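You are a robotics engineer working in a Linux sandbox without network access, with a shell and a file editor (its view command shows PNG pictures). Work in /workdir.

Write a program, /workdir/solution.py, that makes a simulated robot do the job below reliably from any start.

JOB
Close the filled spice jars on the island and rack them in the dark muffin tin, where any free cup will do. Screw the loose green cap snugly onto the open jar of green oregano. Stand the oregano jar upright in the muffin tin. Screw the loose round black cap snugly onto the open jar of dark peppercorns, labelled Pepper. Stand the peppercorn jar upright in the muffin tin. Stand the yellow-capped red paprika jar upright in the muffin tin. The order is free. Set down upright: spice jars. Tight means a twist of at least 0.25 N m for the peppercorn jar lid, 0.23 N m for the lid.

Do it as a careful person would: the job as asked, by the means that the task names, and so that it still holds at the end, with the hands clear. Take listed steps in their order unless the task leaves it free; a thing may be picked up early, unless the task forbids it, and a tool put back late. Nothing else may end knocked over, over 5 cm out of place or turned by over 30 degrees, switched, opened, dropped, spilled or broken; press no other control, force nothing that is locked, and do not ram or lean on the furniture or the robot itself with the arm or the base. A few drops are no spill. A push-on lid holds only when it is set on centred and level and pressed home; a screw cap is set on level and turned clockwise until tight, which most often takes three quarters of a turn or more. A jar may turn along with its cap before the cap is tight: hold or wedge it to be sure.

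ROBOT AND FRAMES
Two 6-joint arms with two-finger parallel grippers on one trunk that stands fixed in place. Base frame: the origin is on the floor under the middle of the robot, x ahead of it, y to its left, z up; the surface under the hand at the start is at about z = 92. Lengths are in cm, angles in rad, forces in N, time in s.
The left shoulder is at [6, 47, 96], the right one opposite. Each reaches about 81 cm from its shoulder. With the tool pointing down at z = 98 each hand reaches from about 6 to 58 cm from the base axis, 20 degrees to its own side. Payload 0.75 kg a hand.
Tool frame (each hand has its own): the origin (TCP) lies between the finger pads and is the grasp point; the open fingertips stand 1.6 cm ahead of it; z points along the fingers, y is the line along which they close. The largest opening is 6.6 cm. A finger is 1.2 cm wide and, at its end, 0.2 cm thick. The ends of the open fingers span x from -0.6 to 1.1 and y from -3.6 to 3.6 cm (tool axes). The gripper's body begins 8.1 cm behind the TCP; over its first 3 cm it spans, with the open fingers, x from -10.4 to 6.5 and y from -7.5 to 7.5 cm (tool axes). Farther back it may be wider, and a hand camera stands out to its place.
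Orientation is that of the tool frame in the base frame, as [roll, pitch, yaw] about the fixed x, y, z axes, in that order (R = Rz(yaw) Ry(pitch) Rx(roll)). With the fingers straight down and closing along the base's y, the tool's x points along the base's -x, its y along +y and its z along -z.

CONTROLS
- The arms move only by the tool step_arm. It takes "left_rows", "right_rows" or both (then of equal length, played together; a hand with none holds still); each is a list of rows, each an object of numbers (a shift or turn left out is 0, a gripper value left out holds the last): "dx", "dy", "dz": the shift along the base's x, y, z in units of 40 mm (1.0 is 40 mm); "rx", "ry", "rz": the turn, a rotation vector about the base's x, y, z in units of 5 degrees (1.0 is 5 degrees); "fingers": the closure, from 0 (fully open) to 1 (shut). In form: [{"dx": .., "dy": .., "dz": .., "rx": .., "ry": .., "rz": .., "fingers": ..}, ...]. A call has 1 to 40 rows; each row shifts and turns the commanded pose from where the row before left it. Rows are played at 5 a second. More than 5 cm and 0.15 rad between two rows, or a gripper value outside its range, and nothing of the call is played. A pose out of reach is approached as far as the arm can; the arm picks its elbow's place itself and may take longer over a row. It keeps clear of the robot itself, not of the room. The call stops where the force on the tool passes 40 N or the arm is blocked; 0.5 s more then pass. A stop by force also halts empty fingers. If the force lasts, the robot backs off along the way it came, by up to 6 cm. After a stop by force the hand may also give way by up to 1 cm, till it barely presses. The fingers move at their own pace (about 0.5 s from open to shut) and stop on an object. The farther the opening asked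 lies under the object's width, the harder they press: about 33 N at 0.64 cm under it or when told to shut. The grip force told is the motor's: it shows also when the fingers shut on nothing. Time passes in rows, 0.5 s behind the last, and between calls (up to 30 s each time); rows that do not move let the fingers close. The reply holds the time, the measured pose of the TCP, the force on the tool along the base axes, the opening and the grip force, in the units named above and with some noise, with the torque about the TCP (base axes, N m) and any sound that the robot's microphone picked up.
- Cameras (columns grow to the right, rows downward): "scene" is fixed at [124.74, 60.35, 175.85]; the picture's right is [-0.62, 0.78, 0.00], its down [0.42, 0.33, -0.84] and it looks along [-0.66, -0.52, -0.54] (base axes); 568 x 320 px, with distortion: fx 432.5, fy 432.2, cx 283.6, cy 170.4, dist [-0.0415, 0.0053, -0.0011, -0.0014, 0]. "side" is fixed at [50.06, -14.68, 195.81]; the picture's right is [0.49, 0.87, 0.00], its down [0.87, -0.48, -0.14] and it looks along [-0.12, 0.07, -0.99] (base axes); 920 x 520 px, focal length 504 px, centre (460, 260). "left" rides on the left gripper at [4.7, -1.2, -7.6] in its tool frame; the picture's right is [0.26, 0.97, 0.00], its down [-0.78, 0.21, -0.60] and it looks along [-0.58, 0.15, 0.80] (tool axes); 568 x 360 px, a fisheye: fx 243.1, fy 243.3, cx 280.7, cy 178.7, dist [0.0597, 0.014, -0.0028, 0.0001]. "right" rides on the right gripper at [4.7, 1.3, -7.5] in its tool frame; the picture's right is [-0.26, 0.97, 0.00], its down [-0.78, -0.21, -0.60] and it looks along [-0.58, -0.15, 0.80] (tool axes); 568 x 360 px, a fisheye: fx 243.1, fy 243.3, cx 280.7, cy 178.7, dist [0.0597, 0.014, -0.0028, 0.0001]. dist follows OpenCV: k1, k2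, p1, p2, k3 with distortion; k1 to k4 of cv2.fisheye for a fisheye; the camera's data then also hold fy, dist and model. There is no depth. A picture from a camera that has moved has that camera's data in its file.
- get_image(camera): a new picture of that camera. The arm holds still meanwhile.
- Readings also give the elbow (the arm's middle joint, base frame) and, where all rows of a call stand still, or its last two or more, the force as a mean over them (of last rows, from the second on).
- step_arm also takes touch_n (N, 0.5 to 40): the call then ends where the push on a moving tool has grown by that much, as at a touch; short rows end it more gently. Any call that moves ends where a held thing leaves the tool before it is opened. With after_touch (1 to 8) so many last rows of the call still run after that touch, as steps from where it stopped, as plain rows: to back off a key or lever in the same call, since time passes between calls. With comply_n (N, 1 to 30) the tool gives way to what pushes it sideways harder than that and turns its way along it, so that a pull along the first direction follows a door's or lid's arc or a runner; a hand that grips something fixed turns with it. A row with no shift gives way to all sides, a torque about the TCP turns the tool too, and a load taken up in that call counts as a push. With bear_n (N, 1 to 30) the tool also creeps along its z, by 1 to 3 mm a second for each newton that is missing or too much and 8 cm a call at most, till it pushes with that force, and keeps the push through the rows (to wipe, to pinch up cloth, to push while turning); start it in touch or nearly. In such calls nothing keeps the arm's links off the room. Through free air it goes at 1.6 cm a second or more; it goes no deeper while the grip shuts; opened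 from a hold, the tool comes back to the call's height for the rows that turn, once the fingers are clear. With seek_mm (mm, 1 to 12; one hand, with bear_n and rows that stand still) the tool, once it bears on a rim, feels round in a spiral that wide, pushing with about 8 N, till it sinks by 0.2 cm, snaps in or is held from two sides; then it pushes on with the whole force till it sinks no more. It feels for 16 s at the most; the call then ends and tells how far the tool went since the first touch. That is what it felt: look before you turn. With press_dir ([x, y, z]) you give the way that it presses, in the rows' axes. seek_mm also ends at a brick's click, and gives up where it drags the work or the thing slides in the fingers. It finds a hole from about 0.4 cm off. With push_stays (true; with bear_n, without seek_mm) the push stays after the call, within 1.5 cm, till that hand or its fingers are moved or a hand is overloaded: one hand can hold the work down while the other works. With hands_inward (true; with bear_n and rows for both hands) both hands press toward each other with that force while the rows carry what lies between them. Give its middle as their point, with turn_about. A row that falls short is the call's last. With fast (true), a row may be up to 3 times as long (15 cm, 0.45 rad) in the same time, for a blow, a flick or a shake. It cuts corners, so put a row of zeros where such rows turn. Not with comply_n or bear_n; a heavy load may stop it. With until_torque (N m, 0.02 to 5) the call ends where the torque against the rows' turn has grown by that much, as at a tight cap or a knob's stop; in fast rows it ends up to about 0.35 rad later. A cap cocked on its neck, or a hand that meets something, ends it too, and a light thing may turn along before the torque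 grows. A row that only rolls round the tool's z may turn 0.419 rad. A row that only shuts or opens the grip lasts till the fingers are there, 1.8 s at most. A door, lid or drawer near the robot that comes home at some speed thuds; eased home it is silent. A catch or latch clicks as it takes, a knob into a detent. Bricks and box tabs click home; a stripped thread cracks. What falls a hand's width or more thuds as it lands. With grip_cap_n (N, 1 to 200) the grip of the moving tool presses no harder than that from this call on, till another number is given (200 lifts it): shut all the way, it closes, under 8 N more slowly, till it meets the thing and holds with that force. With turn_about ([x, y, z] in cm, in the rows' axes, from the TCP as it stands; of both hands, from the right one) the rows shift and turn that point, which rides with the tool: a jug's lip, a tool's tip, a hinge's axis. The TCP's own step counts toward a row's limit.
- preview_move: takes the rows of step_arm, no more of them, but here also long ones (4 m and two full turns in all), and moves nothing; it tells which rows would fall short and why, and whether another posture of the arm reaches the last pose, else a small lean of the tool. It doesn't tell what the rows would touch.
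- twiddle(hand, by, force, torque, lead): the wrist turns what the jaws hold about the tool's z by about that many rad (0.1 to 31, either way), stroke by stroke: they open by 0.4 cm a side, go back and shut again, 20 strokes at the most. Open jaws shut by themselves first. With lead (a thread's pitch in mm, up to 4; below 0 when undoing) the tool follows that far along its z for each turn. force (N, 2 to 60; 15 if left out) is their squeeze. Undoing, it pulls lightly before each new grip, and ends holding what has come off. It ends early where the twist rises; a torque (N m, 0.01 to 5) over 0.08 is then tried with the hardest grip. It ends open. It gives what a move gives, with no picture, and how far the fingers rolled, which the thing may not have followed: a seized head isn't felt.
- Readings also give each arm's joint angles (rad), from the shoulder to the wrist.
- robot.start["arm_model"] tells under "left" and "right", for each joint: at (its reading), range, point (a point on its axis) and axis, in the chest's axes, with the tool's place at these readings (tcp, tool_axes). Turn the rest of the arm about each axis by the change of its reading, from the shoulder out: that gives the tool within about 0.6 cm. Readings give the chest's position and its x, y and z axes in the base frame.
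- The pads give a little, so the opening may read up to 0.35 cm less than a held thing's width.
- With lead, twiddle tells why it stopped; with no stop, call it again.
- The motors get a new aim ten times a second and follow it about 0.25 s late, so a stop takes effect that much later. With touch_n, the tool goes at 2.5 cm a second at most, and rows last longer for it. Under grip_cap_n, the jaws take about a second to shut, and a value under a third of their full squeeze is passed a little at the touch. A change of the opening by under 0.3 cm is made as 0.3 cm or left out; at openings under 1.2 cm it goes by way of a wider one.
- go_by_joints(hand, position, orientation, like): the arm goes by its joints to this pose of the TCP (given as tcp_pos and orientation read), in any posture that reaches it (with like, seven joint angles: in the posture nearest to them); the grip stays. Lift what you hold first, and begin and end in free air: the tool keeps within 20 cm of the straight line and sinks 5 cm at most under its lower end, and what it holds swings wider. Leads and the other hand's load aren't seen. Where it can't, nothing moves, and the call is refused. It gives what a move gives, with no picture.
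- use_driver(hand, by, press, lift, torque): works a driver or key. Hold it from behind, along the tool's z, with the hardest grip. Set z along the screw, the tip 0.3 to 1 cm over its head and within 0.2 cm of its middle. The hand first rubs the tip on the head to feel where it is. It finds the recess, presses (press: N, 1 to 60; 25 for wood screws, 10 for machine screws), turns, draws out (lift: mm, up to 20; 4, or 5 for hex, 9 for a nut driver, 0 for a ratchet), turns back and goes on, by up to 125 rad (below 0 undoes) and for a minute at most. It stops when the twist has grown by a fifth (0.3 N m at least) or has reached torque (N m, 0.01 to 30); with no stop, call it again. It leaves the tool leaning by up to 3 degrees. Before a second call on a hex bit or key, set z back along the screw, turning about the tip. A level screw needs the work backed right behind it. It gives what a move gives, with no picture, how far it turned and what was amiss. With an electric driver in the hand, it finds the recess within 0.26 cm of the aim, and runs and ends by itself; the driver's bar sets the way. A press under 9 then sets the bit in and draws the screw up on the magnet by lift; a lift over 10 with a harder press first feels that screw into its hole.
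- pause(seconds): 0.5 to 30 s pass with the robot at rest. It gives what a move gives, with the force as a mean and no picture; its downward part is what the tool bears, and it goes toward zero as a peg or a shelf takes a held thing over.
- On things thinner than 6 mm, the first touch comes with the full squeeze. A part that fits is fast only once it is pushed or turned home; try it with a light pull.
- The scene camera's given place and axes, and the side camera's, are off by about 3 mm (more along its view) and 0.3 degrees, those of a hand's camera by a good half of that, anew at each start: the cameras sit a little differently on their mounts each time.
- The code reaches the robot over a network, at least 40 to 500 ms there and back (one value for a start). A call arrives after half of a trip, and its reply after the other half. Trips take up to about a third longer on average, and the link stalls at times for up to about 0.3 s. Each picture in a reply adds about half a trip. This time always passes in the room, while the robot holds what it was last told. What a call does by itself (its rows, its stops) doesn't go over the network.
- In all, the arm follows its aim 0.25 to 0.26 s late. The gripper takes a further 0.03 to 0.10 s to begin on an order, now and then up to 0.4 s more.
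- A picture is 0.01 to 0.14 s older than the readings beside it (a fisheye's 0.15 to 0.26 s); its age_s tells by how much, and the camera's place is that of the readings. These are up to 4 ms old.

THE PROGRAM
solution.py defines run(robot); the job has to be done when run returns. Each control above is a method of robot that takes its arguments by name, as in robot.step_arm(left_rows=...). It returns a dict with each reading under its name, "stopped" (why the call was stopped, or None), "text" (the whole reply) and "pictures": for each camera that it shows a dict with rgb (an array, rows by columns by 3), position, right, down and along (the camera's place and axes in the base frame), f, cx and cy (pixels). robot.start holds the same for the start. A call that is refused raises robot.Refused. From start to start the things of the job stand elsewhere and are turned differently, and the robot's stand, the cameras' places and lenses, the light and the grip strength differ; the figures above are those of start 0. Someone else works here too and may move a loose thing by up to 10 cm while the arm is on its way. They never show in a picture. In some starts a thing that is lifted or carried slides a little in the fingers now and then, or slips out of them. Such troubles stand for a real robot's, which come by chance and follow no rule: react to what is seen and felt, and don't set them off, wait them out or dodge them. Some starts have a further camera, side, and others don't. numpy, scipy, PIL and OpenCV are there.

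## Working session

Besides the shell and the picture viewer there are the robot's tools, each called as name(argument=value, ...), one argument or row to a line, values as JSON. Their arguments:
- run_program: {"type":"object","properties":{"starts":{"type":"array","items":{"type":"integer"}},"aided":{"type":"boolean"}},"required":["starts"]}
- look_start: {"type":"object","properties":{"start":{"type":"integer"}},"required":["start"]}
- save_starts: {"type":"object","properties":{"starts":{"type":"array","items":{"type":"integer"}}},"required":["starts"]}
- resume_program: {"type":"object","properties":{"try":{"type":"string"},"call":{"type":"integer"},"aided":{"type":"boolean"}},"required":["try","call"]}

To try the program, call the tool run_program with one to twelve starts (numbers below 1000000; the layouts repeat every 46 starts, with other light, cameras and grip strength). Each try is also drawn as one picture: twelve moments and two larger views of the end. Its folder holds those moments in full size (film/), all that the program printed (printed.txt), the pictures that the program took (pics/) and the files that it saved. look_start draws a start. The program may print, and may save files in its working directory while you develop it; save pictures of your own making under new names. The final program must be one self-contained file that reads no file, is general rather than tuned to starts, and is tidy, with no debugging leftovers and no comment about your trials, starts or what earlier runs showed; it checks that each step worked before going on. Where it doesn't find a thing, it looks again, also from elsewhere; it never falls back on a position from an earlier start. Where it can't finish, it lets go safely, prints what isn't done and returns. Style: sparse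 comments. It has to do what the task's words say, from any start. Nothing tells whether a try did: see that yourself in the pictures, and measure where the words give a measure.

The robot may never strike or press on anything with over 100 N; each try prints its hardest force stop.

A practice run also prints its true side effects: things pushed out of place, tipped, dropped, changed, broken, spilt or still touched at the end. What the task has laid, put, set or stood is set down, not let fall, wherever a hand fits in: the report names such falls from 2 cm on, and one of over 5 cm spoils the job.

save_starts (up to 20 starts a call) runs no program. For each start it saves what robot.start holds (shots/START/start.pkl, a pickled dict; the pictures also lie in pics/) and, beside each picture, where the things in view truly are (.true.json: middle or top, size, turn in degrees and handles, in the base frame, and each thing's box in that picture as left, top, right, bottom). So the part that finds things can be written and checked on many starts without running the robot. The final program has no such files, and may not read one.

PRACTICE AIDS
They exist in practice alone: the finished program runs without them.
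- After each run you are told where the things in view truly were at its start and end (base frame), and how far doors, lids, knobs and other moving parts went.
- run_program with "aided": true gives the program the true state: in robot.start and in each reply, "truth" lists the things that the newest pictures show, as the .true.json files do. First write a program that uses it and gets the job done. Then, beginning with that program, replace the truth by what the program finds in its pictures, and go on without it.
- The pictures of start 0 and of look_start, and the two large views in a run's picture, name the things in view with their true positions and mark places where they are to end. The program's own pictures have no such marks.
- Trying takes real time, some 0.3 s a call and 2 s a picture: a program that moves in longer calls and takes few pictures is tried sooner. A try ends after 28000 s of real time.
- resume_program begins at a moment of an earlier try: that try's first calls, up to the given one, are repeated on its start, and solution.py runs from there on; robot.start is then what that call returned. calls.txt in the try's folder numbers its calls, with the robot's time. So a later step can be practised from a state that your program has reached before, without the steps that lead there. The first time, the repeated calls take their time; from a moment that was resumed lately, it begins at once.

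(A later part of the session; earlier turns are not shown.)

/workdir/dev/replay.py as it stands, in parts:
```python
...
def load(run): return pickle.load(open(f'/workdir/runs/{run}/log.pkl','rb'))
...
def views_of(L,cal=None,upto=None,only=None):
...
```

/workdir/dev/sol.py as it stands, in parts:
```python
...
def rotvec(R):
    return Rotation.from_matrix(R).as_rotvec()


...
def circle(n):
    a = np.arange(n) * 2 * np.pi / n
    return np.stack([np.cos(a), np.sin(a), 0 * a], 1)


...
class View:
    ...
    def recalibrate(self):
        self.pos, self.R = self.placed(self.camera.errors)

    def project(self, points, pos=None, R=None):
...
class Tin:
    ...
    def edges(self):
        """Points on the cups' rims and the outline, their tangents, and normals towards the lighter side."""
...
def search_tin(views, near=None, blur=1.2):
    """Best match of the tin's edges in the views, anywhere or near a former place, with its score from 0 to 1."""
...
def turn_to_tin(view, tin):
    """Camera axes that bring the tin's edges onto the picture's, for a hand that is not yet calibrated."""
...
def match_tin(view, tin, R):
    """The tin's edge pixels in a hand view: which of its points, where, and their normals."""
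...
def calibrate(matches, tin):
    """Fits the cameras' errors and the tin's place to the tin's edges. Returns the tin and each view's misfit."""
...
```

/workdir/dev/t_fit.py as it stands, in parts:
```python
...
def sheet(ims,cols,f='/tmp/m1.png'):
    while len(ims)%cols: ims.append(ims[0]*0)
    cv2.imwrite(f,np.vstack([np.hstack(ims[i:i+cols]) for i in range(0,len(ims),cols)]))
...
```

run_program(
  starts=[200,201,202,203,204,205,206,207,208,209,210,211],
  aided=false,
)

```text
start 200: the program ran to its end; ended at 700 s after 424 calls; force stops 0; side effects: none; picture: runs/033_start200/film.png
truly, at the start (base frame, cm): spice jar middle [39.2, 14.5, 97.0], turned -38.0 degrees; muffin tin middle [62.0, -2.9, 93.6], turned -90.0 degrees; peppercorn jar middle [36.2, -20.7, 98.1], turned -148.0 degrees; spice jar middle [44.9, -24.6, 97.0], turned 176.0 degrees; lid middle [44.9, -24.6, 101.4], turned 176.0 degrees; lid middle [35.0, 3.1, 92.9], turned -90.0 degrees; peppercorn jar lid middle [35.0, -10.9, 93.1], turned -90.0 degrees; left island drawer middle [46.4, 1.0, 77.6], slid to 0.0 (shut 0.0, open 37.0)
truly, at the end (base frame, cm): spice jar middle [53.7, 1.1, 97.4], turned -122.0 degrees; muffin tin middle [61.9, -2.9, 93.6], turned -90.0 degrees; peppercorn jar middle [53.7, 9.1, 98.5], turned 149.0 degrees; spice jar middle [53.6, -14.8, 97.4], turned 101.0 degrees; grill dial middle [60.7, -71.3, 97.3], turned to 0.0 degrees (shut 0.0, open 230.0); middle island drawer middle [46.3, -53.0, 77.6], slid to 0.0 (shut 0.0, open 37.0)
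truly, parts that move: left island drawer slides from 0 (shut) to 370 (open) mm: 0 at the start, 0 to 0 on the way, 0 at the end; grill dial turns from 0 (shut) to 230 (open) degrees: 0 at the start, 0 to 0 on the way, 0 at the end; middle island drawer slides from 0 (shut) to 370 (open) mm: 0 at the start, 0 to 0 on the way, 0 at the end
#50 papR75=2 ~0.9 #111 Clore S #139 Tlore #180 oreL36=8 #246 Crpep S #277 Trpep #324 pepR60>32,-14 ~0.5 #352 pepL48=11 All three jars are closed and racked.
calls 425 pictures 130 cpu 34

start 201: the program ran to its end; ended at 1087 s after 650 calls; force stops 0; side effects: none; picture: runs/033_start201/film.png
truly, at the start (base frame, cm): spice jar middle [48.3, 31.1, 97.0], turned 156.0 degrees; muffin tin middle [69.0, 16.2, 93.6], turned 90.0 degrees; peppercorn jar middle [38.3, 13.4, 98.1], turned 95.0 degrees; spice jar middle [46.7, -16.6, 97.0], turned -124.0 degrees; lid middle [39.8, 21.0, 92.9], turned -90.0 degrees; peppercorn jar lid middle [39.8, 7.0, 93.1], turned -90.0 degrees; grill dial middle [60.7, -41.3, 97.3], turned to 0.0 degrees (shut 0.0, open 230.0); lid middle [46.7, -16.6, 101.4], turned -124.0 degrees; left island drawer middle [46.4, 31.0, 77.6], slid to 0.0 (shut 0.0, open 37.0)
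truly, at the end (base frame, cm): spice jar middle [60.8, 28.3, 97.4], turned 37.0 degrees; muffin tin middle [69.0, 16.2, 93.6], turned 90.0 degrees; peppercorn jar middle [60.7, 20.2, 98.5], turned -74.0 degrees; spice jar middle [60.6, 12.1, 97.4], turned -92.0 degrees; grill dial middle [60.7, -41.3, 97.3], turned to 0.0 degrees (shut 0.0, open 230.0)
truly, parts that move: grill dial turns from 0 (shut) to 230 (open) degrees: 0 at the start, 0 to 0 on the way, 0 at the end; left island drawer slides from 0 (shut) to 370 (open) mm: 0 at the start, 0 to 0 on the way, 0 at the end; middle island drawer slides from 0 (shut) to 370 (open) mm: 0 at the start, 0 to 0 on the way, 0 at the end
#50 papR60>44,-6 #77 papL48=5 #146 blaR54>34,6 #171 Clpep S #201 Tlpep    #309 step_arm stopped in row 8 (left hand): the held thing left the tool; the commanded p
!#326 Setback: the left hand missed the black cap.
#356 Tlpep #396 pepL60=8 #462 Clore S #493 oreL60>42,20 #528 Tlore #592 oreL60=11 All three jars are closed and racked.
calls 651 pictures 164 cpu 35

start 202: the program ran to its end; ended at 730 s after 474 calls; force stops 0; side effects: none; picture: runs/033_start202/film.png
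truly, at the start (base frame, cm): spice jar middle [36.3, 50.3, 97.0], turned -33.0 degrees; muffin tin middle [65.7, 39.1, 93.6], turned 179.0 degrees; peppercorn jar middle [38.3, 34.6, 98.1], turned 76.0 degrees; spice jar middle [45.3, 13.4, 97.0], turned -115.0 degrees; lid middle [35.0, 41.4, 92.9], turned -90.0 degrees; peppercorn jar lid middle [35.0, 27.4, 93.1], turned -90.0 degrees; lid middle [45.3, 13.4, 101.4], turned -115.0 degrees; grill dial middle [60.7, -31.3, 97.3], turned to 0.0 degrees (shut 0.0, open 230.0); left island drawer middle [46.4, 41.0, 77.6], slid to 0.0 (shut 0.0, open 37.0)
truly, at the end (base frame, cm): spice jar middle [70.1, 47.1, 97.4], turned -97.0 degrees; muffin tin middle [65.8, 39.1, 93.6], turned 178.0 degrees; peppercorn jar middle [54.1, 47.8, 98.5], turned 11.0 degrees; spice jar middle [53.7, 31.1, 97.4], turned -93.0 degrees; peppercorn jar lid middle [54.1, 47.8, 104.0], turned 38.0 degrees; lid middle [53.7, 31.1, 101.8], turned -93.0 degrees; lid middle [70.1, 47.1, 101.8], turned 178.0 degrees; right island drawer middle [46.4, -67.0, 77.6], slid to 0.0 (shut 0.0, open 37.0)
truly, parts that move: grill dial turns from 0 (shut) to 230 (open) degrees: 0 at the start, 0 to 0 on the way, 0 at the end; left island drawer slides from 0 (shut) to 370 (open) mm: 0 at the start, 0 to 0 on the way, 0 at the end; right island drawer slides from 0 (shut) to 370 (open) mm: 0 at the start, 0 to 0 on the way, 0 at the end; middle island drawer slides from 0 (shut) to 370 (open) mm: 0 at the start, 0 to 0 on the way, 0 at the end
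#50 papL60=11 #107 Clore S #135 oreL60>32,20 #179 Tlore #223 oreL60=3 #307 Clpep S #335 pepL60>32,24 #364 Tlpep #409 pepL60=9 All three jars are closed and racked.
calls 475 pictures 162 cpu 40

start 203: the program ran to its end; ended at 648 s after 441 calls; force stops 0; side effects: none; picture: runs/033_start203/film.png
truly, at the start (base frame, cm): spice jar middle [36.6, 14.5, 97.0], turned 136.0 degrees; muffin tin middle [63.8, -6.2, 93.6], turned 175.0 degrees; peppercorn jar middle [37.4, -0.6, 98.1], turned -21.0 degrees; spice jar middle [30.4, -19.2, 97.0], turned -10.0 degrees; lid middle [30.4, -19.2, 101.4], turned -10.0 degrees; lid middle [28.8, 11.0, 92.9], turned -90.0 degrees; peppercorn jar lid middle [28.8, -3.0, 93.1], turned -90.0 degrees; left island drawer middle [46.4, 21.0, 77.6], slid to 0.0 (shut 0.0, open 37.0)
truly, at the end (base frame, cm): spice jar middle [52.5, 3.3, 97.4], turned 40.0 degrees; muffin tin middle [63.8, -6.2, 93.6], turned 175.0 degrees; peppercorn jar middle [51.1, -13.3, 98.6], turned -148.0 degrees; spice jar middle [51.8, -5.0, 97.4], turned -15.0 degrees; grill dial middle [60.7, -51.3, 97.3], turned to 0.0 degrees (shut 0.0, open 230.0)
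truly, parts that move: left island drawer slides from 0 (shut) to 370 (open) mm: 0 at the start, 0 to 0 on the way, 0 at the end; grill dial turns from 0 (shut) to 230 (open) degrees: 0 at the start, 0 to 0 on the way, 0 at the end; middle island drawer slides from 0 (shut) to 370 (open) mm: 0 at the start, 0 to 0 on the way, 0 at the end
#50 papR60=10 #115 Clore S #145 oreL60>32,20 #173 Tlore #217 oreL48=9 #275 pepR60>36,-10 #306 Crpep S #335 Trpep #384 pepR60=11 All three jars are closed and racked.
calls 442 pictures 136 cpu 30

start 204: the program ran to its end; ended at 910 s after 489 calls; force stops 0; side effects: none; picture: runs/033_start204/film.png
truly, at the start (base frame, cm): spice jar middle [47.4, 8.4, 97.0], turned -89.0 degrees; muffin tin middle [70.9, -13.0, 93.6], turned 77.0 degrees; peppercorn jar middle [48.2, -14.9, 98.1], turned -30.0 degrees; spice jar middle [40.4, -34.3, 97.0], turned -67.0 degrees; lid middle [40.4, -34.3, 101.4], turned -67.0 degrees; peppercorn jar lid middle [40.0, -17.9, 93.1], turned -90.0 degrees; lid middle [40.0, -3.9, 92.9], turned -90.0 degrees
truly, at the end (base frame, cm): spice jar middle [59.9, -22.7, 97.4], turned 148.0 degrees; muffin tin middle [70.9, -13.0, 93.6], turned 77.0 degrees; peppercorn jar middle [63.7, -7.2, 98.5], turned -98.0 degrees; spice jar middle [68.1, -24.5, 97.4], turned -67.0 degrees
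truly, parts that move: middle island drawer slides from 0 (shut) to 370 (open) mm: 0 at the start, 0 to 0 on the way, 0 at the end; left island drawer slides from 0 (shut) to 370 (open) mm: 0 at the start, 0 to 0 on the way, 0 at the end; grill dial turns from 0 (shut) to 230 (open) degrees: 0 at the start, 0 to 0 on the way, 0 at the end
#50 papR48=1 #121 oreL60>40,14 #149 greR66>36,6 #173 Clore S #202 Tlore #251 oreR36=2 #320 pepR60>36,-10 #353 Crpep S #383 Trpep #434 pepR36=8 All three jars are closed and racked.
calls 490 pictures 153 cpu 35

start 205: the program ran to its end; ended at 599 s after 486 calls; force stops 0; side effects: none; picture: runs/033_start205/film.png
truly, at the start (base frame, cm): spice jar middle [41.1, 60.0, 97.0], turned -17.0 degrees; muffin tin middle [64.5, 42.0, 93.6], turned 176.0 degrees; peppercorn jar middle [39.4, 31.3, 98.1], turned -69.0 degrees; spice jar middle [34.7, 20.9, 97.0], turned -50.0 degrees; lid middle [35.0, 54.3, 92.9], turned -90.0 degrees; peppercorn jar lid middle [35.0, 40.3, 93.1], turned -90.0 degrees; lid middle [34.7, 20.9, 101.4], turned -50.0 degrees; right island drawer middle [46.4, -47.0, 77.6], slid to 0.0 (shut 0.0, open 37.0)
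truly, at the end (base frame, cm): spice jar middle [60.6, 42.3, 97.4], turned -156.0 degrees; muffin tin middle [64.5, 42.0, 93.6], turned 176.0 degrees; peppercorn jar middle [53.1, 51.2, 98.5], turned -106.0 degrees; spice jar middle [52.0, 34.5, 97.4], turned -63.0 degrees; peppercorn jar lid middle [53.1, 51.2, 104.0], turned 25.0 degrees; lid middle [52.0, 34.5, 101.8], turned -63.0 degrees; lid middle [60.6, 42.3, 101.8], turned 13.0 degrees
truly, parts that move: right island drawer slides from 0 (shut) to 370 (open) mm: 0 at the start, 0 to 0 on the way, 0 at the end; grill dial turns from 0 (shut) to 230 (open) degrees: 0 at the start, 0 to 0 on the way, 0 at the end; middle island drawer slides from 0 (shut) to 370 (open) mm: 0 at the start, 0 to 0 on the way, 0 at the end; left island drawer slides from 0 (shut) to 370 (open) mm: 0 at the start, 0 to 0 on the way, 0 at the end
#50 papL60=11 #111 Clore S #138 oreL60>32,22 #190 Tlore #236 oreL75=7 #307 Clpep S #337 pepL60>38,22 #374 Tlpep #423 pepL60=9 All three jars are closed and racked.
calls 487 pictures 166 cpu 41

start 206: the program ran to its end; ended at 1043 s after 591 calls; force stops 0; side effects: none; picture: runs/033_start206/film.png
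truly, at the start (base frame, cm): spice jar middle [41.6, 18.9, 97.0], turned 73.0 degrees; muffin tin middle [67.4, 15.3, 93.6], turned -87.0 degrees; peppercorn jar middle [47.4, -1.8, 98.1], turned 172.0 degrees; spice jar middle [43.6, -15.1, 97.0], turned -83.0 degrees; lid middle [40.5, 11.0, 92.9], turned -90.0 degrees; peppercorn jar lid middle [40.5, -3.0, 93.1], turned -90.0 degrees; grill dial middle [60.7, -51.3, 97.3], turned to 0.0 degrees (shut 0.0, open 230.0); lid middle [43.6, -15.1, 101.4], turned -83.0 degrees; left island drawer middle [46.4, 21.0, 77.6], slid to 0.0 (shut 0.0, open 37.0); middle island drawer middle [46.4, -33.0, 77.6], slid to 0.0 (shut 0.0, open 37.0)
truly, at the end (base frame, cm): spice jar middle [41.6, 18.9, 97.0], turned 73.0 degrees; muffin tin middle [67.4, 15.3, 93.6], turned -87.0 degrees; peppercorn jar middle [47.4, -1.8, 98.1], turned 172.0 degrees; spice jar middle [45.0, -14.2, 97.0], turned -85.0 degrees; grill dial middle [60.7, -51.3, 97.3], turned to 0.0 degrees (shut 0.0, open 230.0)
truly, parts that move: grill dial turns from 0 (shut) to 230 (open) degrees: 0 at the start, 0 to 0 on the way, 0 at the end; left island drawer slides from 0 (shut) to 370 (open) mm: 0 at the start, 0 to 0 on the way, 0 at the end; middle island drawer slides from 0 (shut) to 370 (open) mm: 0 at the start, 0 to 0 on the way, 0 at the end
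#58 papR60>36,-2 replan #62 papR60>36,-2 !#79 Setback: the muffin tin is not where it was.
#111 papR60>36,6 !#114 Setback: the black cap is not where it was.
#131 papR60>36,-10 !#148 Setback: the muffin tin is not where it was.
#180 papR60>36,6 !#183 Setback: the black cap is not where it was.
#200 papR60>36,-10 !#217 Setback: the muffin tin is not where it was.
#248 papR60>36,6 !#251 Setback: the black cap is not where it was.
#268 papR60>36,-10 replan #272 papR60>36,-10 !#290 Setback: the muffin tin is not where it was.
#321 papR60>36,6 !#324 Setback: the black cap is not where it was.
#341 papR60>36,-10 !#358 Setback: the muffin tin is not where it was.
#390 papR60>36,6 !#393 Setback: the black cap is not where it was.
#410 papR60>36,-10 replan #414 papR60>36,-10 !#433 Setback: the muffin tin is not where it was.
#465 papR60>36,6 !#468 Setback: the black cap is not where it was.
#485 papR60>36,-10 replan #489 papR60>36,-10 !#509 Setback: the muffin tin is not where it was.
#540 papR60>36,6 !#543 Setback: the black cap is not where it was.
#560 papR60>36,-10 replan #564 papR60>36,-10 !#581 Setback: the muffin tin is not where it was.
Not done: the green cap is not tight on the oregano jar; the black cap is not tight on the peppercorn jar; the paprika jar is not seen standing in the tin; the oregano jar is not seen standing in the tin; the peppercorn jar is not seen standing in the tin.
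calls 592 pictures 192 cpu 157

start 207: the program ran to its end; ended at 824 s after 472 calls; force stops 0; side effects: none; picture: runs/033_start207/film.png
truly, at the start (base frame, cm): spice jar middle [43.5, 17.5, 97.0], turned -112.0 degrees; muffin tin middle [68.1, 14.7, 93.6], turned -97.0 degrees; peppercorn jar middle [45.1, 7.1, 98.1], turned -73.0 degrees; spice jar middle [36.8, -22.9, 97.0], turned 26.0 degrees; lid middle [36.8, -22.9, 101.4], turned 26.0 degrees; lid middle [35.0, 14.5, 92.9], turned -90.0 degrees; peppercorn jar lid middle [35.0, 0.5, 93.1], turned -90.0 degrees; left island drawer middle [46.4, 21.0, 77.6], slid to 0.0 (shut 0.0, open 37.0)
truly, at the end (base frame, cm): spice jar middle [61.3, 27.6, 97.4], turned -160.0 degrees; muffin tin middle [68.1, 14.7, 93.6], turned -97.0 degrees; peppercorn jar middle [59.4, 11.7, 98.5], turned 163.0 degrees; spice jar middle [58.5, 3.6, 97.4], turned 31.0 degrees; grill dial middle [60.7, -51.3, 97.3], turned to 0.0 degrees (shut 0.0, open 230.0)
truly, parts that move: left island drawer slides from 0 (shut) to 370 (open) mm: 0 at the start, 0 to 0 on the way, 0 at the end; grill dial turns from 0 (shut) to 230 (open) degrees: 0 at the start, 0 to 0 on the way, 0 at the end; middle island drawer slides from 0 (shut) to 370 (open) mm: 0 at the start, 0 to 0 on the way, 0 at the end
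#50 papR26=2 #113 Clore S #141 oreL60>38,22 #170 Tlore #216 oreL60=11 #276 pepL60>40,14 #308 Clpep S #336 Tlpep #383 pepL48=5 !#439 Setback: the peppercorn jar cannot be made out in its cup.
All three jars are closed and racked.
calls 473 pictures 144 cpu 31

start 208: the program ran to its end; ended at 798 s after 479 calls; force stops 0; side effects: none; picture: runs/033_start208/film.png
truly, at the start (base frame, cm): spice jar middle [38.8, 3.9, 97.0], turned -42.0 degrees; muffin tin middle [64.7, -10.9, 93.6], turned -93.0 degrees; peppercorn jar middle [43.4, -7.2, 98.1], turned -75.0 degrees; spice jar middle [37.5, -38.4, 97.0], turned 145.0 degrees; peppercorn jar lid middle [35.0, -16.8, 93.1], turned -90.0 degrees; lid middle [37.5, -38.4, 101.4], turned 145.0 degrees; lid middle [35.0, -2.8, 92.9], turned -90.0 degrees
truly, at the end (base frame, cm): spice jar middle [56.8, 1.5, 97.4], turned -152.0 degrees; muffin tin middle [64.7, -10.9, 93.6], turned -93.0 degrees; peppercorn jar middle [56.6, -6.5, 98.5], turned -141.0 degrees; spice jar middle [55.8, -22.7, 97.4], turned 156.0 degrees; grill dial middle [60.7, -71.3, 97.3], turned to 0.0 degrees (shut 0.0, open 230.0); middle island drawer middle [46.3, -53.0, 77.6], slid to 0.0 (shut 0.0, open 37.0)
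truly, parts that move: grill dial turns from 0 (shut) to 230 (open) degrees: 0 at the start, 0 to 0 on the way, 0 at the end; left island drawer slides from 0 (shut) to 370 (open) mm: 0 at the start, 0 to 0 on the way, 0 at the end; middle island drawer slides from 0 (shut) to 370 (open) mm: 0 at the start, 0 to 0 on the way, 0 at the end
#50 papR60=2 #108 pepR60>32,-24 #156 Crpep S #186 Trpep #232 pepR48=8 #301 oreR60>38,-12 #338 Crore S #367 Trore #416 oreL36=11 ~1.3 All three jars are closed and racked.
calls 480 pictures 159 cpu 36

start 209: the program ran to its end; ended at 684 s after 455 calls; force stops 0; side effects: none; picture: runs/033_start209/film.png
truly, at the start (base frame, cm): spice jar middle [36.6, -3.5, 97.0], turned 68.0 degrees; muffin tin middle [59.3, 3.9, 93.6], turned -103.0 degrees; peppercorn jar middle [27.6, -11.9, 98.1], turned -77.0 degrees; spice jar middle [38.8, -20.6, 97.0], turned -80.0 degrees; lid middle [38.8, -20.6, 101.4], turned -80.0 degrees; lid middle [27.2, 11.0, 92.9], turned -90.0 degrees; peppercorn jar lid middle [27.2, -3.0, 93.1], turned -90.0 degrees; left island drawer middle [46.4, 21.0, 77.6], slid to 0.0 (shut 0.0, open 37.0); middle island drawer middle [46.4, -33.0, 77.6], slid to 0.0 (shut 0.0, open 37.0)
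truly, at the end (base frame, cm): spice jar middle [54.1, 17.6, 97.4], turned 14.0 degrees; muffin tin middle [59.4, 4.0, 93.6], turned -103.0 degrees; peppercorn jar middle [48.6, -5.8, 98.6], turned -143.0 degrees; spice jar middle [50.4, 1.9, 97.4], turned -72.0 degrees; grill dial middle [60.7, -51.3, 97.3], turned to 0.0 degrees (shut 0.0, open 230.0)
truly, parts that move: left island drawer slides from 0 (shut) to 370 (open) mm: 0 at the start, 0 to 0 on the way, 0 at the end; middle island drawer slides from 0 (shut) to 370 (open) mm: 0 at the start, 0 to 0 on the way, 0 at the end; grill dial turns from 0 (shut) to 230 (open) degrees: 0 at the start, 0 to 0 on the way, 0 at the end
#50 papR48=5 #118 Crpep S #146 pepR60>32,-24 #178 Trpep #223 pepR60=2 #282 oreL60>36,10 #326 Clore S #354 Tlore #397 oreL26=11 All three jars are closed and racked.
calls 456 pictures 153 cpu 36

start 210: the program ran to its end; ended at 788 s after 564 calls; force stops 0; side effects: none; picture: runs/033_start210/film.png
truly, at the start (base frame, cm): spice jar middle [39.5, 24.0, 97.0], turned -58.0 degrees; muffin tin middle [67.2, 13.6, 93.6], turned -96.0 degrees; peppercorn jar middle [41.4, -1.6, 98.1], turned 92.0 degrees; spice jar middle [33.6, -5.4, 97.0], turned -101.0 degrees; lid middle [35.0, 14.5, 92.9], turned -90.0 degrees; lid middle [33.6, -5.4, 101.4], turned -101.0 degrees; peppercorn jar lid middle [35.0, 0.5, 93.1], turned -90.0 degrees; grill dial middle [60.7, -51.3, 97.3], turned to 0.0 degrees (shut 0.0, open 230.0); left island drawer middle [46.4, 21.0, 77.6], slid to 0.0 (shut 0.0, open 37.0); middle island drawer middle [46.4, -33.0, 77.6], slid to 0.0 (shut 0.0, open 37.0)
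truly, at the end (base frame, cm): spice jar middle [59.2, 18.5, 97.4], turned 147.0 degrees; muffin tin middle [67.2, 13.6, 93.6], turned -96.0 degrees; peppercorn jar middle [60.2, 26.5, 98.5], turned -22.0 degrees; spice jar middle [57.5, 2.6, 97.4], turned -99.0 degrees; grill dial middle [60.7, -51.3, 97.3], turned to 0.0 degrees (shut 0.0, open 230.0)
truly, parts that move: grill dial turns from 0 (shut) to 230 (open) degrees: 0 at the start, 0 to 0 on the way, 0 at the end; left island drawer slides from 0 (shut) to 370 (open) mm: 0 at the start, 0 to 0 on the way, 0 at the end; middle island drawer slides from 0 (shut) to 370 (open) mm: 0 at the start, 0 to 0 on the way, 0 at the end
#50 papL36=2 #110 Clore S #139 oreL60>38,22 #165 Tlore    #240 step_arm stopped in row 11 (left hand): the held thing left the tool; the commanded 
!#261 Setback: the left hand missed the green cap.
#292 Tlore #324 oreL60=8 #381 pepL60>32,-8 #416 Crpep S #447 Trpep #502 pepL60=11 All three jars are closed and racked.
calls 565 pictures 147 cpu 38

start 211: the program ran to its end; ended at 650 s after 475 calls; force stops 0; side effects: none; picture: runs/033_start211/film.png
truly, at the start (base frame, cm): spice jar middle [42.4, 30.9, 97.0], turned 19.0 degrees; muffin tin middle [67.0, 12.6, 93.6], turned -90.0 degrees; peppercorn jar middle [40.4, -2.4, 98.1], turned 132.0 degrees; spice jar middle [37.8, -11.9, 97.0], turned 61.0 degrees; lid middle [40.0, 18.6, 92.9], turned -90.0 degrees; peppercorn jar lid middle [40.0, 4.6, 93.1], turned -90.0 degrees; lid middle [37.8, -11.9, 101.4], turned 61.0 degrees; grill dial middle [65.7, -36.3, 97.3], turned to 0.0 degrees (shut 0.0, open 230.0)
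truly, at the end (base frame, cm): spice jar middle [58.7, 24.6, 97.4], turned -79.0 degrees; muffin tin middle [67.0, 12.6, 93.6], turned -90.0 degrees; peppercorn jar middle [58.6, 8.6, 98.5], turned 49.0 degrees; spice jar middle [58.5, 0.6, 97.4], turned 56.0 degrees
truly, parts that move: grill dial turns from 0 (shut) to 230 (open) degrees: 0 at the start, 0 to 0 on the way, 0 at the end; left island drawer slides from 0 (shut) to 370 (open) mm: 0 at the start, 0 to 0 on the way, 0 at the end; middle island drawer slides from 0 (shut) to 370 (open) mm: 0 at the start, 0 to 0 on the way, 0 at the end
#50 papR36=2 #111 Clore S #139 oreL60>38,22 #172 Tlore #215 oreL60=11 #273 pepL60>36,12 #309 Clpep S #338 Tlpep #382 pepL48=5 !#442 Setback: the peppercorn jar cannot be made out in its cup.
All three jars are closed and racked.
calls 476 pictures 150 cpu 32
```

```bash
cd /workdir; cat runs/033_start206/details.txt | head -70; python - <<'EOF'
import pickle,numpy as np
np.set_printoptions(precision=2,suppress=True,linewidth=170)
cal,t=pickle.load(open('/workdir/runs/033_start206/cal.pkl','rb')); print(t[0],t[1],np.degrees(t[2]))
for k,v in cal.items(): print(k,np.degrees(v[:9]),v[9:])
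EOF
head -62 runs/033_start206/calls.txt | cut -c1-90
```

```text
#58 spot pap 0.36 [ 38.6  -17.25]
#58 place pap 0.36 [ 38.6  -17.25] None
#58 spot ore 0.24 [47.25 16.05]
#58 place ore 0.24 [47.25 16.05] None
#58 spot gre 0.38 [37.17  8.96]
#58 spot pep 0.27 [43.32 -4.35]
#58 place pep 0.27 [43.32 -4.35] None
#58 spot bla 0.09 [85.28 30.04]
#61 loc pap d28 shift 8.59 err None 
#65 loc pap d22 shift 0.16 err None 
#68 loc pap d17 shift 0.07 err None 
#71 loc pap d13 shift 0.07 err None 
#74 grasp pap 4.22
#77 load pap moved 0.00 fit 0.72 foot [ 47.2 -17.8  93.4] t0 None o4.22
#78 tin 1 6.3
#79 tin 2 6.3
#85 load pap moved 0.00 fit 0.72 foot [ 47.6 -17.5  91.8] t1 None o4.22
#111 tin 8 6.2
#111 spot pap 0.21 [ 43.32 -15.62]
#111 place pap 0.21 [ 43.32 -15.62] None
#111 spot ore 0.06 [47.12 16.01]
#111 place ore 0.06 [47.12 16.01] None
#111 spot gre 0.33 [45.62  8.65]
#111 spot pep 0.07 [44.12 -4.9 ]
#111 place pep 0.07 [44.12 -4.9 ] None
#111 spot bla 0.35 [36.22 -4.84]
#114 loc pap d24 shift 4.46 err None 
#131 tin 6 0.0
#131 spot pap 0.27 [ 46.9 -18.1]
#131 place pap 0.27 [ 46.9 -18.1] None
#131 spot ore 0.07 [38.64 16.95]
#131 place ore 0.07 [38.64 16.95] None
#131 spot gre 0.29 [37.15  9.1 ]
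#131 spot pep 0.20 [47.17 -2.37]
#131 place pep 0.20 [47.17 -2.37] None
#131 spot bla 0.42 [44.64 -5.93]
#134 loc pap d23 shift 0.31 err None 
#137 loc pap d17 shift 0.12 err None 
#140 loc pap d13 shift 0.08 err None 
#143 grasp pap 4.22
#146 load pap moved 0.00 fit 0.71 foot [ 47.3 -17.8  93.3] t0 None o4.22
#147 tin 1 6.2
#148 tin 2 6.2
#154 load pap moved 0.00 fit 0.71 foot [ 47.5 -17.5  91.7] t0 None o4.22
#180 tin 8 6.3
#180 spot pap 0.23 [ 43.39 -15.44]
#180 place pap 0.23 [ 43.39 -15.44] None
#180 spot ore 0.15 [47.22 16.55]
#180 place ore 0.15 [47.22 16.55] None
#180 spot gre 0.32 [45.55  8.75]
#180 spot pep 0.06 [44.11 -4.9 ]
#180 place pep 0.06 [44.11 -4.9 ] None
#180 spot bla 0.36 [36.22 -4.93]
#183 loc pap d24 shift 4.45 err None 
#200 tin 6 0.0
#200 spot pap 0.29 [ 46.9  -17.95]
#200 place pap 0.29 [ 46.9  -17.95] None
#200 spot ore 0.07 [38.84 16.85]
#200 place ore 0.07 [38.84 16.85] None
#200 spot gre 0.31 [37.19  9.1 ]
#200 spot pep 0.19 [47.15 -2.39]
#200 place pep 0.19 [47.15 -2.39] None
#200 spot bla 0.42 [44.69 -5.82]
#203 loc pap d23 shift 0.48 err None 
#206 loc pap d16 shift 0.14 err None 
#209 loc pap d13 shift 0.18 err None 
#212 grasp pap 4.22
#215 load pap moved 0.00 fit 0.71 foot [ 47.4 -17.3  93.6] t0 None o4.22
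#216 tin 1 6.3
#217 tin 2 6.3
64.39596769179845 11.331072364626793 89.35737905182803
scene [0. 0. 0. 0. 0. 0. 0. 0. 0.] [0. 0. 0.]
right [-2.18  0.64  0.11 -3.2  -5.34  2.35  0.01  0.03  0.  ] [0.01 0.01 0.16]
left [-5.54 -0.3   0.53  4.08  0.94 -1.49 -0.18  0.19 -0.03] [ 0.25  0.05 -0.19]
side [0. 0. 0. 0. 0. 0. 0. 0. 0.] [0. 0. 0.]
1 3.8 s step_arm
2 5.4 s step_arm
3 5.4 s get_image
4 5.5 s get_image
5 11.7 s step_arm
6 12.8 s pause
7 12.8 s get_image
8 19.2 s step_arm
9 24.8 s step_arm
10 25.8 s pause
11 25.9 s get_image
12 32.0 s step_arm
13 37.4 s step_arm
14 38.4 s pause
15 38.5 s get_image
16 40.5 s step_arm
17 41.6 s pause
18 41.6 s get_image
19 45.3 s step_arm
20 46.4 s pause
21 46.4 s get_image
22 50.0 s step_arm
23 51.0 s pause
24 51.1 s get_image
25 55.0 s step_arm
26 56.0 s pause
27 56.1 s get_image
28 61.3 s step_arm
29 66.5 s step_arm
30 67.6 s pause
31 67.6 s get_image
32 69.3 s step_arm
33 70.4 s pause
34 70.4 s get_image
35 73.9 s step_arm
36 75.0 s pause
37 75.0 s get_image
38 78.2 s step_arm
39 79.2 s pause
40 79.3 s get_image
41 82.4 s step_arm
42 83.5 s pause
43 83.5 s get_image
44 89.1 s step_arm
45 95.8 s step_arm
46 96.8 s pause
47 96.9 s get_image
48 98.9 s step_arm
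49 100.0 s pause
50 100.0 s get_image
51 106.0 s step_arm
52 110.0 s step_arm
53 111.1 s pause
54 111.1 s get_image
55 113.2 s step_arm
56 114.2 s pause
57 114.2 s get_image
58 120.3 s step_arm
59 130.5 s step_arm
60 131.6 s pause
61 131.6 s get_image
62 135.5 s step_arm
```

View /workdir/runs/033_start206/film.png

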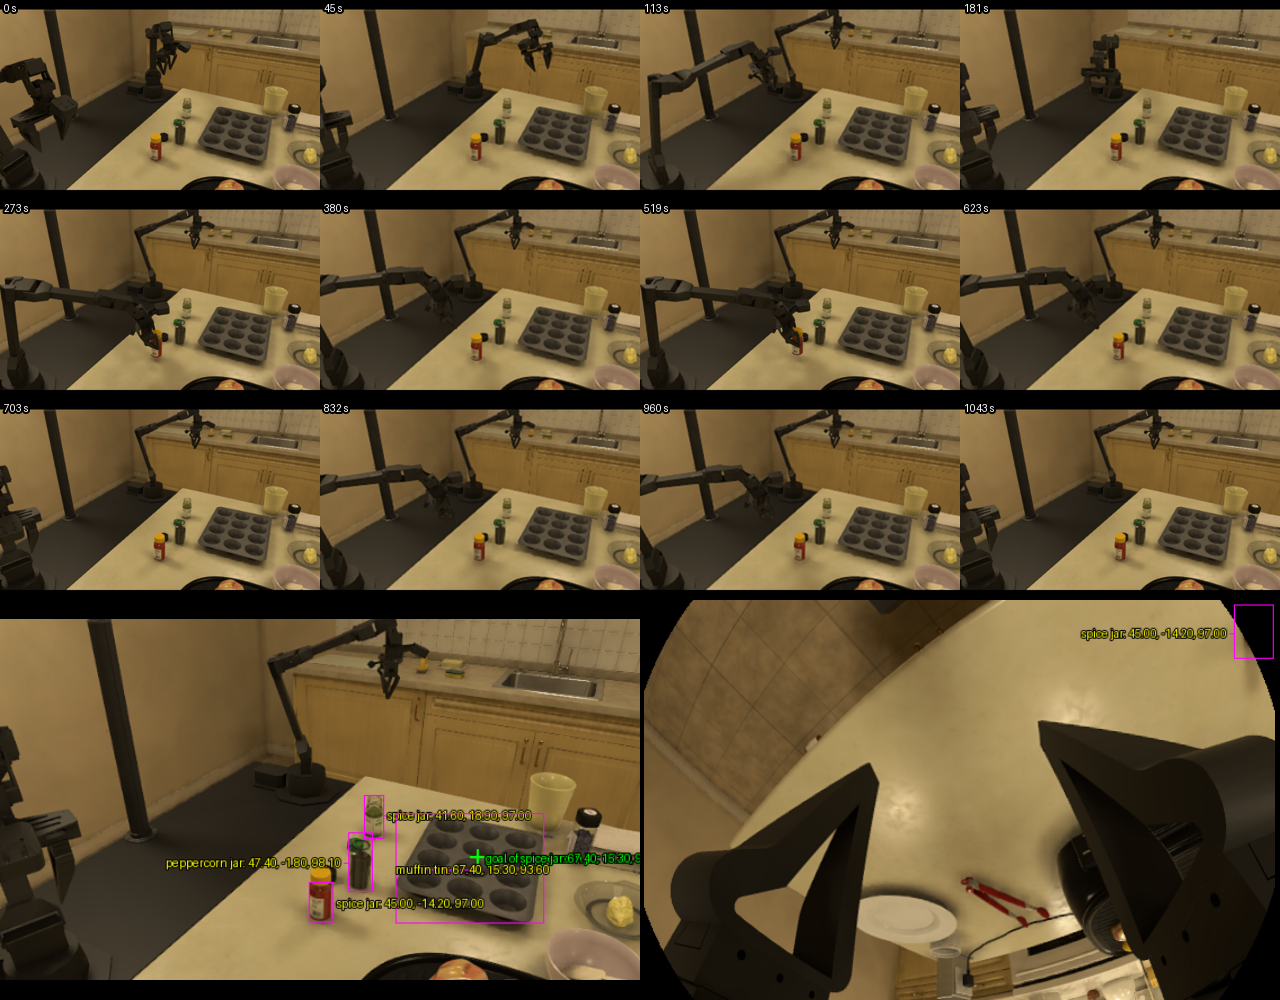

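```bash
cd /workdir/dev; cat > t_surv.py <<'EOF'
# replays the survey's matching: t_surv.py RUN [draw]
from t_fit import *
run=sys.argv[1]; L=load(run); arms,cams,V=views_of(L,upto=45); ks=sorted(V); fixed=[V[k] for k in ks if not V[k].camera.arm][:2]
tin,score=search_tin(fixed); print('first',tin,np.degrees(tin.yaw),score)
ims=[]
for name in ('left','right'):
    own=[]
    for k in [k for k in ks if V[k].name==name][:5]:
        v=V[k]; v.recalibrate(); R=turn_to_tin(v,tin); m=match_tin(v,tin,R)
        e=None
        if m: own.append((v,m)); e=calibrate(own,tin)
        print(name,k,'turn',np.degrees(rotvec(v.R.T@R)),m and m[0].sum(),e and (e[0].xy,np.array(e[1])),np.degrees(cams[name].errors[:6]))
        im=v.rgb[:,:,::-1].copy(); im=np.clip(im*1.5,0,255).astype(np.uint8)
        for u in v.project(tin.edges()[0],R=R): cv2.circle(im,tuple(u.astype(int)),1,(0,0,255),-1)
        ims.append(cv2.resize(im,None,fx=.7,fy=.7,interpolation=cv2.INTER_AREA))
sheet(ims,4)
EOF
rm -f /tmp/m1.png; ulimit -v 2500000; timeout 500 python t_surv.py 033_start206
```

```text
first Tin(x=np.float64(67.5), y=np.float64(7.0), yaw=np.float64(1.6057029118347832)) 92.0 0.4532652795314789
left 7 turn [1.6 0.8 4. ] 229 (array([68.16,  6.92]), array([0.22])) [-0.04  0.09  0.07  2.11  0.93  2.01]
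left 15 turn [ -3.2 -11.2  -2. ] 303 (array([67.87,  7.54]), array([ 0.18, 31.69])) [-0.71  0.06  0.15  3.63  0.96 -0.63]
left 18 turn [  0.8 -10.4  -4. ] 323 (array([66.39, 14.52]), array([23.59,  0.2 ,  0.22])) [-2.45 -0.15  0.64  4.35  1.06 -1.54]
left 21 turn [0.8 1.6 2. ] 249 (array([66.42, 14.46]), array([23.28,  0.21,  0.21, 26.42])) [-2.49  0.06  0.55  4.4   0.55 -1.67]
left 24 turn [-2.4 -8.8  0. ] 290 (array([66.33, 14.51]), array([23.55,  0.21,  0.2 , 26.29,  0.21])) [-2.43 -0.1   0.55  4.24  0.69 -1.41]
right 11 turn [-4.8  1.6  2. ] 255 (array([69.75,  6.81]), array([0.25])) [ 0.08  0.18  0.09 -1.69 -4.48 -0.16]
right 31 turn [0.8 0.8 2. ] 205 (array([69.67,  6.31]), array([0.26, 0.27])) [ 0.7   0.07  0.29 -3.04 -4.53  2.24]
right 34 turn [-2.4 -8.8 -6. ] 255 (array([62.2 , 13.01]), array([15.42, 10.3 ,  0.28])) [ -4.99   0.15   0.27  10.28  -3.68 -13.98]
right 37 turn [-12.   -3.2   8. ] None None [ -4.99   0.15   0.27  10.28  -3.68 -13.98]
right 40 turn [  0. -12.   8.] 258 (array([69.72,  6.32]), array([ 0.28,  0.28, 27.42,  0.22])) [ 0.7   0.02  0.32 -3.08 -4.52  2.26]
```

```bash
cd /workdir/dev; cat > /tmp/t9.py <<'EOF'
import sys; sys.path.insert(0,'/workdir/dev')
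from t_fit import *
run=sys.argv[1]; L=load(run); arms,cams,V=views_of(L,upto=12); ks=sorted(V)
ims=[]
for k in ks:
    v=V[k]; tin,score=search_tin([v],blur=1.6 if v.camera.arm else 1.2); print(k,v.name,tin.xy,np.degrees(tin.yaw),score)
    im=np.clip(v.rgb[:,:,::-1]*1.5,0,255).astype(np.uint8); im[v.hidden>0]=im[v.hidden>0]//2+np.array([60,0,0],np.uint8)
    for u in v.project(tin.edges()[0]): cv2.circle(im,tuple(u.astype(int)),1,(0,0,255),-1)
    ims.append(cv2.resize(im,(800,480)))
sheet(ims,2)
EOF
rm -f /tmp/m1.png; ulimit -v 2500000; timeout 500 python /tmp/t9.py 033_start206
```

```text
3 scene [67. 15.] 94.0 0.733889102935791
4 side [69.5 18. ] 94.0 0.43499764800071716
7 left [65. 14.] 94.0 0.39403730630874634
11 right [65.5  8. ] 8.0 0.32068780064582825
```

View /tmp/m1.png

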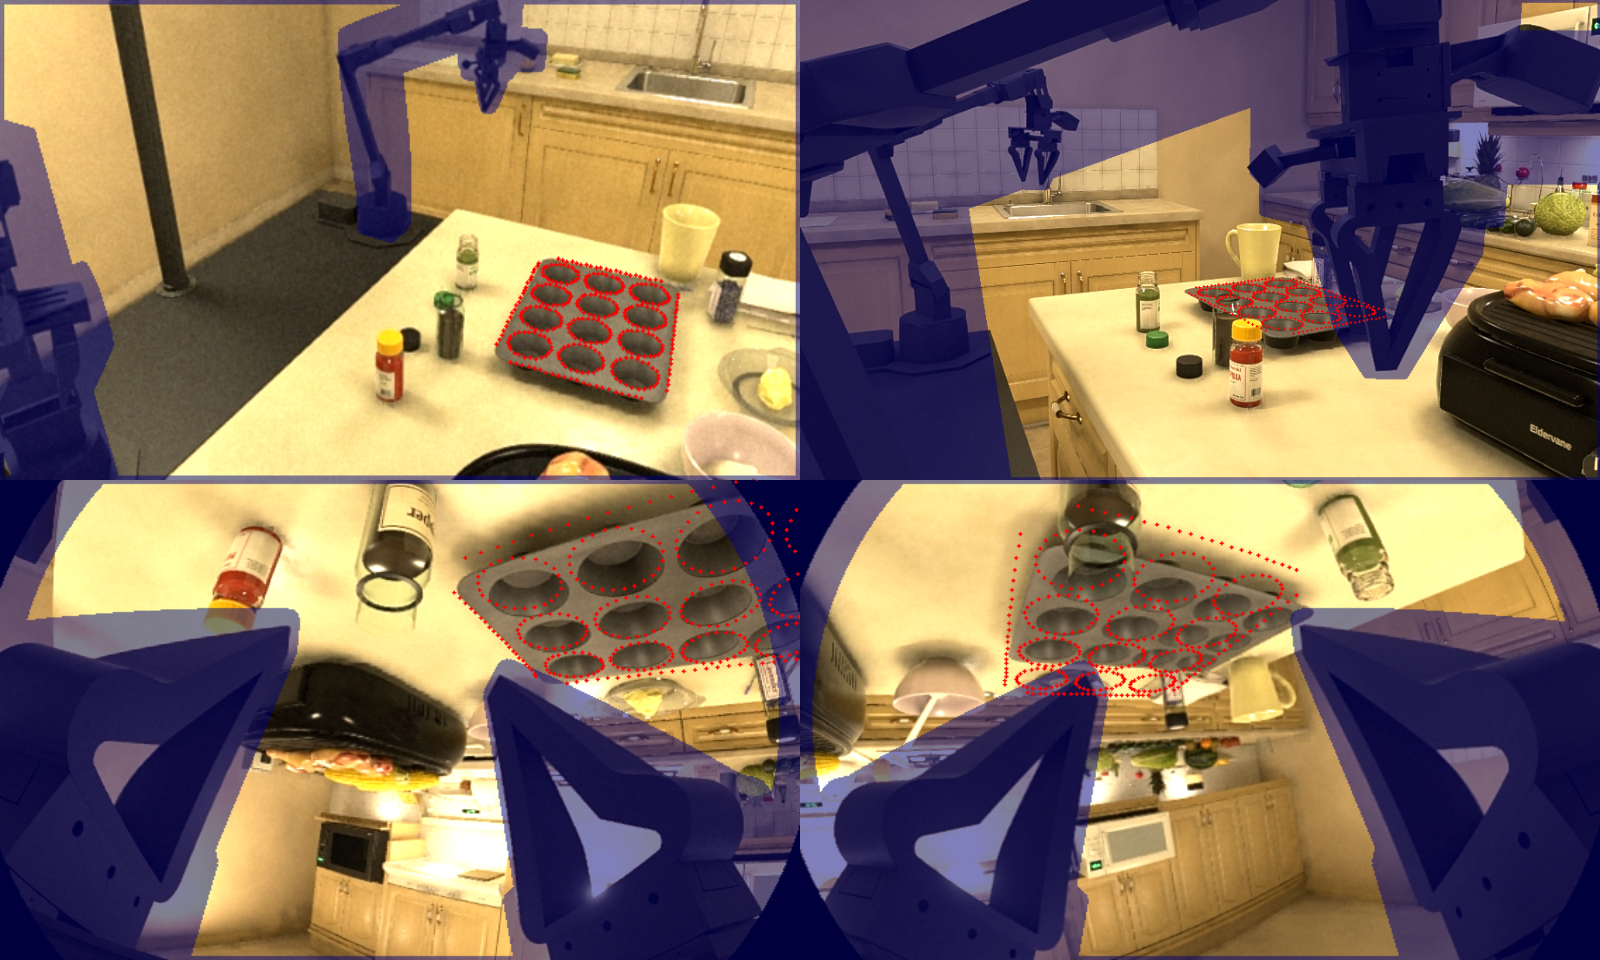

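save_starts(
  starts=[300,301,302,303,304,305,306,307,308,309,310,311,312,313,314,315,316,317,318,319],
)

```text
shots/300: start.pkl, pics/000_scene.true.json, pics/000_right.true.json, pics/000_left.true.json, pics/000_side.true.json
shots/301: start.pkl, pics/000_scene.true.json, pics/000_right.true.json, pics/000_left.true.json, pics/000_side.true.json
shots/302: start.pkl, pics/000_scene.true.json, pics/000_right.true.json, pics/000_left.true.json, pics/000_side.true.json
shots/303: start.pkl, pics/000_scene.true.json, pics/000_right.true.json, pics/000_left.true.json, pics/000_side.true.json
shots/304: start.pkl, pics/000_scene.true.json, pics/000_right.true.json, pics/000_left.true.json, pics/000_side.true.json
shots/305: start.pkl, pics/000_scene.true.json, pics/000_right.true.json, pics/000_left.true.json, pics/000_side.true.json
shots/306: start.pkl, pics/000_scene.true.json, pics/000_right.true.json, pics/000_left.true.json, pics/000_side.true.json
shots/307: start.pkl, pics/000_scene.true.json, pics/000_right.true.json, pics/000_left.true.json, pics/000_side.true.json
shots/308: start.pkl, pics/000_scene.true.json, pics/000_right.true.json, pics/000_left.true.json, pics/000_side.true.json
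shots/309: start.pkl, pics/000_scene.true.json, pics/000_right.true.json, pics/000_left.true.json, pics/000_side.true.json
shots/310: start.pkl, pics/000_scene.true.json, pics/000_right.true.json, pics/000_left.true.json, pics/000_side.true.json
shots/311: start.pkl, pics/000_scene.true.json, pics/000_right.true.json, pics/000_left.true.json, pics/000_side.true.json
shots/312: start.pkl, pics/000_scene.true.json, pics/000_right.true.json, pics/000_left.true.json, pics/000_side.true.json
shots/313: start.pkl, pics/000_scene.true.json, pics/000_right.true.json, pics/000_left.true.json, pics/000_side.true.json
shots/314: start.pkl, pics/000_scene.true.json, pics/000_right.true.json, pics/000_left.true.json, pics/000_side.true.json
shots/315: start.pkl, pics/000_scene.true.json, pics/000_right.true.json, pics/000_left.true.json, pics/000_side.true.json
shots/316: start.pkl, pics/000_scene.true.json, pics/000_right.true.json, pics/000_left.true.json, pics/000_side.true.json
shots/317: start.pkl, pics/000_scene.true.json, pics/000_right.true.json, pics/000_left.true.json, pics/000_side.true.json
shots/318: start.pkl, pics/000_scene.true.json, pics/000_right.true.json, pics/000_left.true.json, pics/000_side.true.json
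shots/319: start.pkl, pics/000_scene.true.json, pics/000_right.true.json, pics/000_left.true.json, pics/000_side.true.json
```

```bash
cd /workdir; for r in 201 210; do echo == $r; grep -E "snug|grasp|seat" runs/033_start$r/details.txt | cut -c1-200; done; cat dev/t_show.py; ls shots | wc -l; ls runs | wc -l; ls runs/*/log.pkl | wc -l; df -h /workdir | tail -1
```

```text
== 201
#61 grasp pap 4.18
#89 grasp pap 4.23
#158 grasp bla 3.77
#184 grasp bla 3.71
#196 seat pep True 0 None
#214 grasp pep 4.41
#226 grasp bla 3.77
#234 grasp bla 3.71
#247 snug False ['150:-0.05', '61:-0.01', '61:0.42', '59:0.47', '57:0.46', '55:0.40', '53:0.44', '49:0.04', '48:0.22', '46:0.28', '44:0.37', '42:0.35', '40:0.37', '38:0.35']
#252 grasp bla 3.77
#265 snug False ['150:-0.02', '146:-0.35', '146:0.05', '145:0.45', '143:0.45', '141:0.46', '138:0.29', '136:0.22', '134:0.24', '133:0.39', '130:0.37', '128:0.34', '126:0.35', '124:0.34']
#270 grasp bla 3.71
#283 snug False ['150:-0.03', '145:-0.34', '145:0.08', '144:0.37', '142:0.38', '141:0.48', '138:0.42', '136:0.35', '134:0.30', '132:0.28', '130:0.27', '128:0.28', '125:0.27', '125:0.48']
#289 grasp bla 3.77
#302 snug False ['150:-0.04', '146:-0.48', '147:-0.05', '146:0.30', '144:0.40', '142:0.42', '139:0.17', '137:0.21', '135:0.24', '133:0.26', '131:0.35', '129:0.34', '128:0.38', '125:0.20']
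#308 grasp bla 3.54
#321 snug False ['149:-0.02', '119:-0.04', '118:0.05', '116:0.03', '114:0.03', '112:0.05', '110:0.06', '108:0.02', '106:0.07', '104:0.02', '102:0.04', '100:0.05', '98:0.03', '96:0.04']
#372 grasp pep 4.41
#384 grasp bla 3.74
#388 snug True ['152:0.02', '143:-0.18', '143:0.20', '142:0.54', '140:0.57']
#414 grasp pep 4.55
#476 grasp gre 3.74
#488 seat ore True 0 None
#505 grasp ore 4.21
#544 grasp ore 4.15
#552 grasp gre 3.77
#560 grasp gre 3.8
#573 snug False ['140:0.00', '61:0.03', '61:0.32', '59:0.35', '56:0.05', '54:0.30', '52:0.25', '51:0.33', '49:0.43', '47:0.41', '45:0.40', '43:0.42', '41:0.48', '39:0.44']
#580 grasp gre 3.83
#584 snug True ['140:0.03', '136:-0.20', '136:0.24', '136:0.48', '134:0.54']
#604 grasp ore 4.12
== 210
#62 grasp pap 4.26
#122 grasp gre 3.75
#134 seat ore True 0 None
#151 grasp ore 4.14
#183 grasp ore 3.89
#191 grasp gre 3.81
#198 grasp gre 3.78
#211 snug False ['145:0.01', '64:-0.28', '64:0.05', '62:0.29', '60:0.35', '59:0.43', '57:0.39', '54:0.34', '53:0.42', '51:0.47', '49:0.43', '46:0.41', '44:0.41', '42:0.35']
#216 grasp gre 3.78
#229 snug False ['145:0.08', '135:-0.35', '135:0.10', '134:0.49', '132:0.48', '130:0.50', '128:0.43', '126:0.41', '123:0.35', '121:0.31', '119:0.38', '117:0.40', '116:0.44', '113:0.26']
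#239 grasp gre 3.67
#252 snug False ['145:-0.03', '95:-0.03', '94:0.08', '91:0.02', '89:0.05', '87:0.06', '85:0.01', '83:0.03', '81:0.04', '78:0.01', '77:0.01', '75:0.06', '73:0.05', '71:0.02']
#305 grasp ore 3.98
#312 grasp gre 3.84
#316 snug True ['149:0.03', '135:-0.13', '134:0.27', '133:0.62', '131:0.59']
#335 grasp ore 4.23
#393 grasp pep 4.54
#429 grasp bla 3.75
#442 seat pep True 0 None
#459 grasp pep 4.48
#467 grasp bla 3.7
#475 grasp bla 3.75
#481 grasp bla 3.75
#494 snug True ['74:-0.15', '81:-0.29', '81:-0.01', '83:0.43', '85:0.13', '87:0.22', '89:0.30', '91:0.28', '93:0.29', '95:0.46', '96:0.55', '99:0.46', '100:0.55', '102:0.62']
#516 grasp pep 4.48
# t_show.py run arm from to [names]: readings per call
import sys; sys.path.insert(0,'/workdir/dev')
from events import *
run,a,i0,i1=sys.argv[1],sys.argv[2],int(sys.argv[3]),int(sys.argv[4]); keys=sys.argv[5:]
L=pickle.load(open(f'/workdir/runs/{run}/log.pkl','rb')); TR=tracks(L)
for i in range(i0,min(i1+1,len(L))):
    n,k,r=L[i]
    if 'left_tcp_pos' not in r: print(i,n,k); continue
    rows=k.get(a+'_rows',[])
    print(i,n[:4],len(rows),{x:y for x,y in k.items() if 'rows' not in x} or '','t%.1f'%r['clock'],np.array(r[a+'_tcp_pos']),'F',np.array(r.get(a+'_mean force',r[a+'_ft_force'])).round(0),'o%.2f g%.0f'%(r[a+'_opening'],r[a+'_gripper_force']),*['%s %s t%s'%(key[:6],np.array(t['centre']),t.get('tilt')) for key,t in TR[i].items() if any(key.startswith(x) for x in keys)])
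74
119
119
/dev/vda        252G   23G   59G  29% /
```

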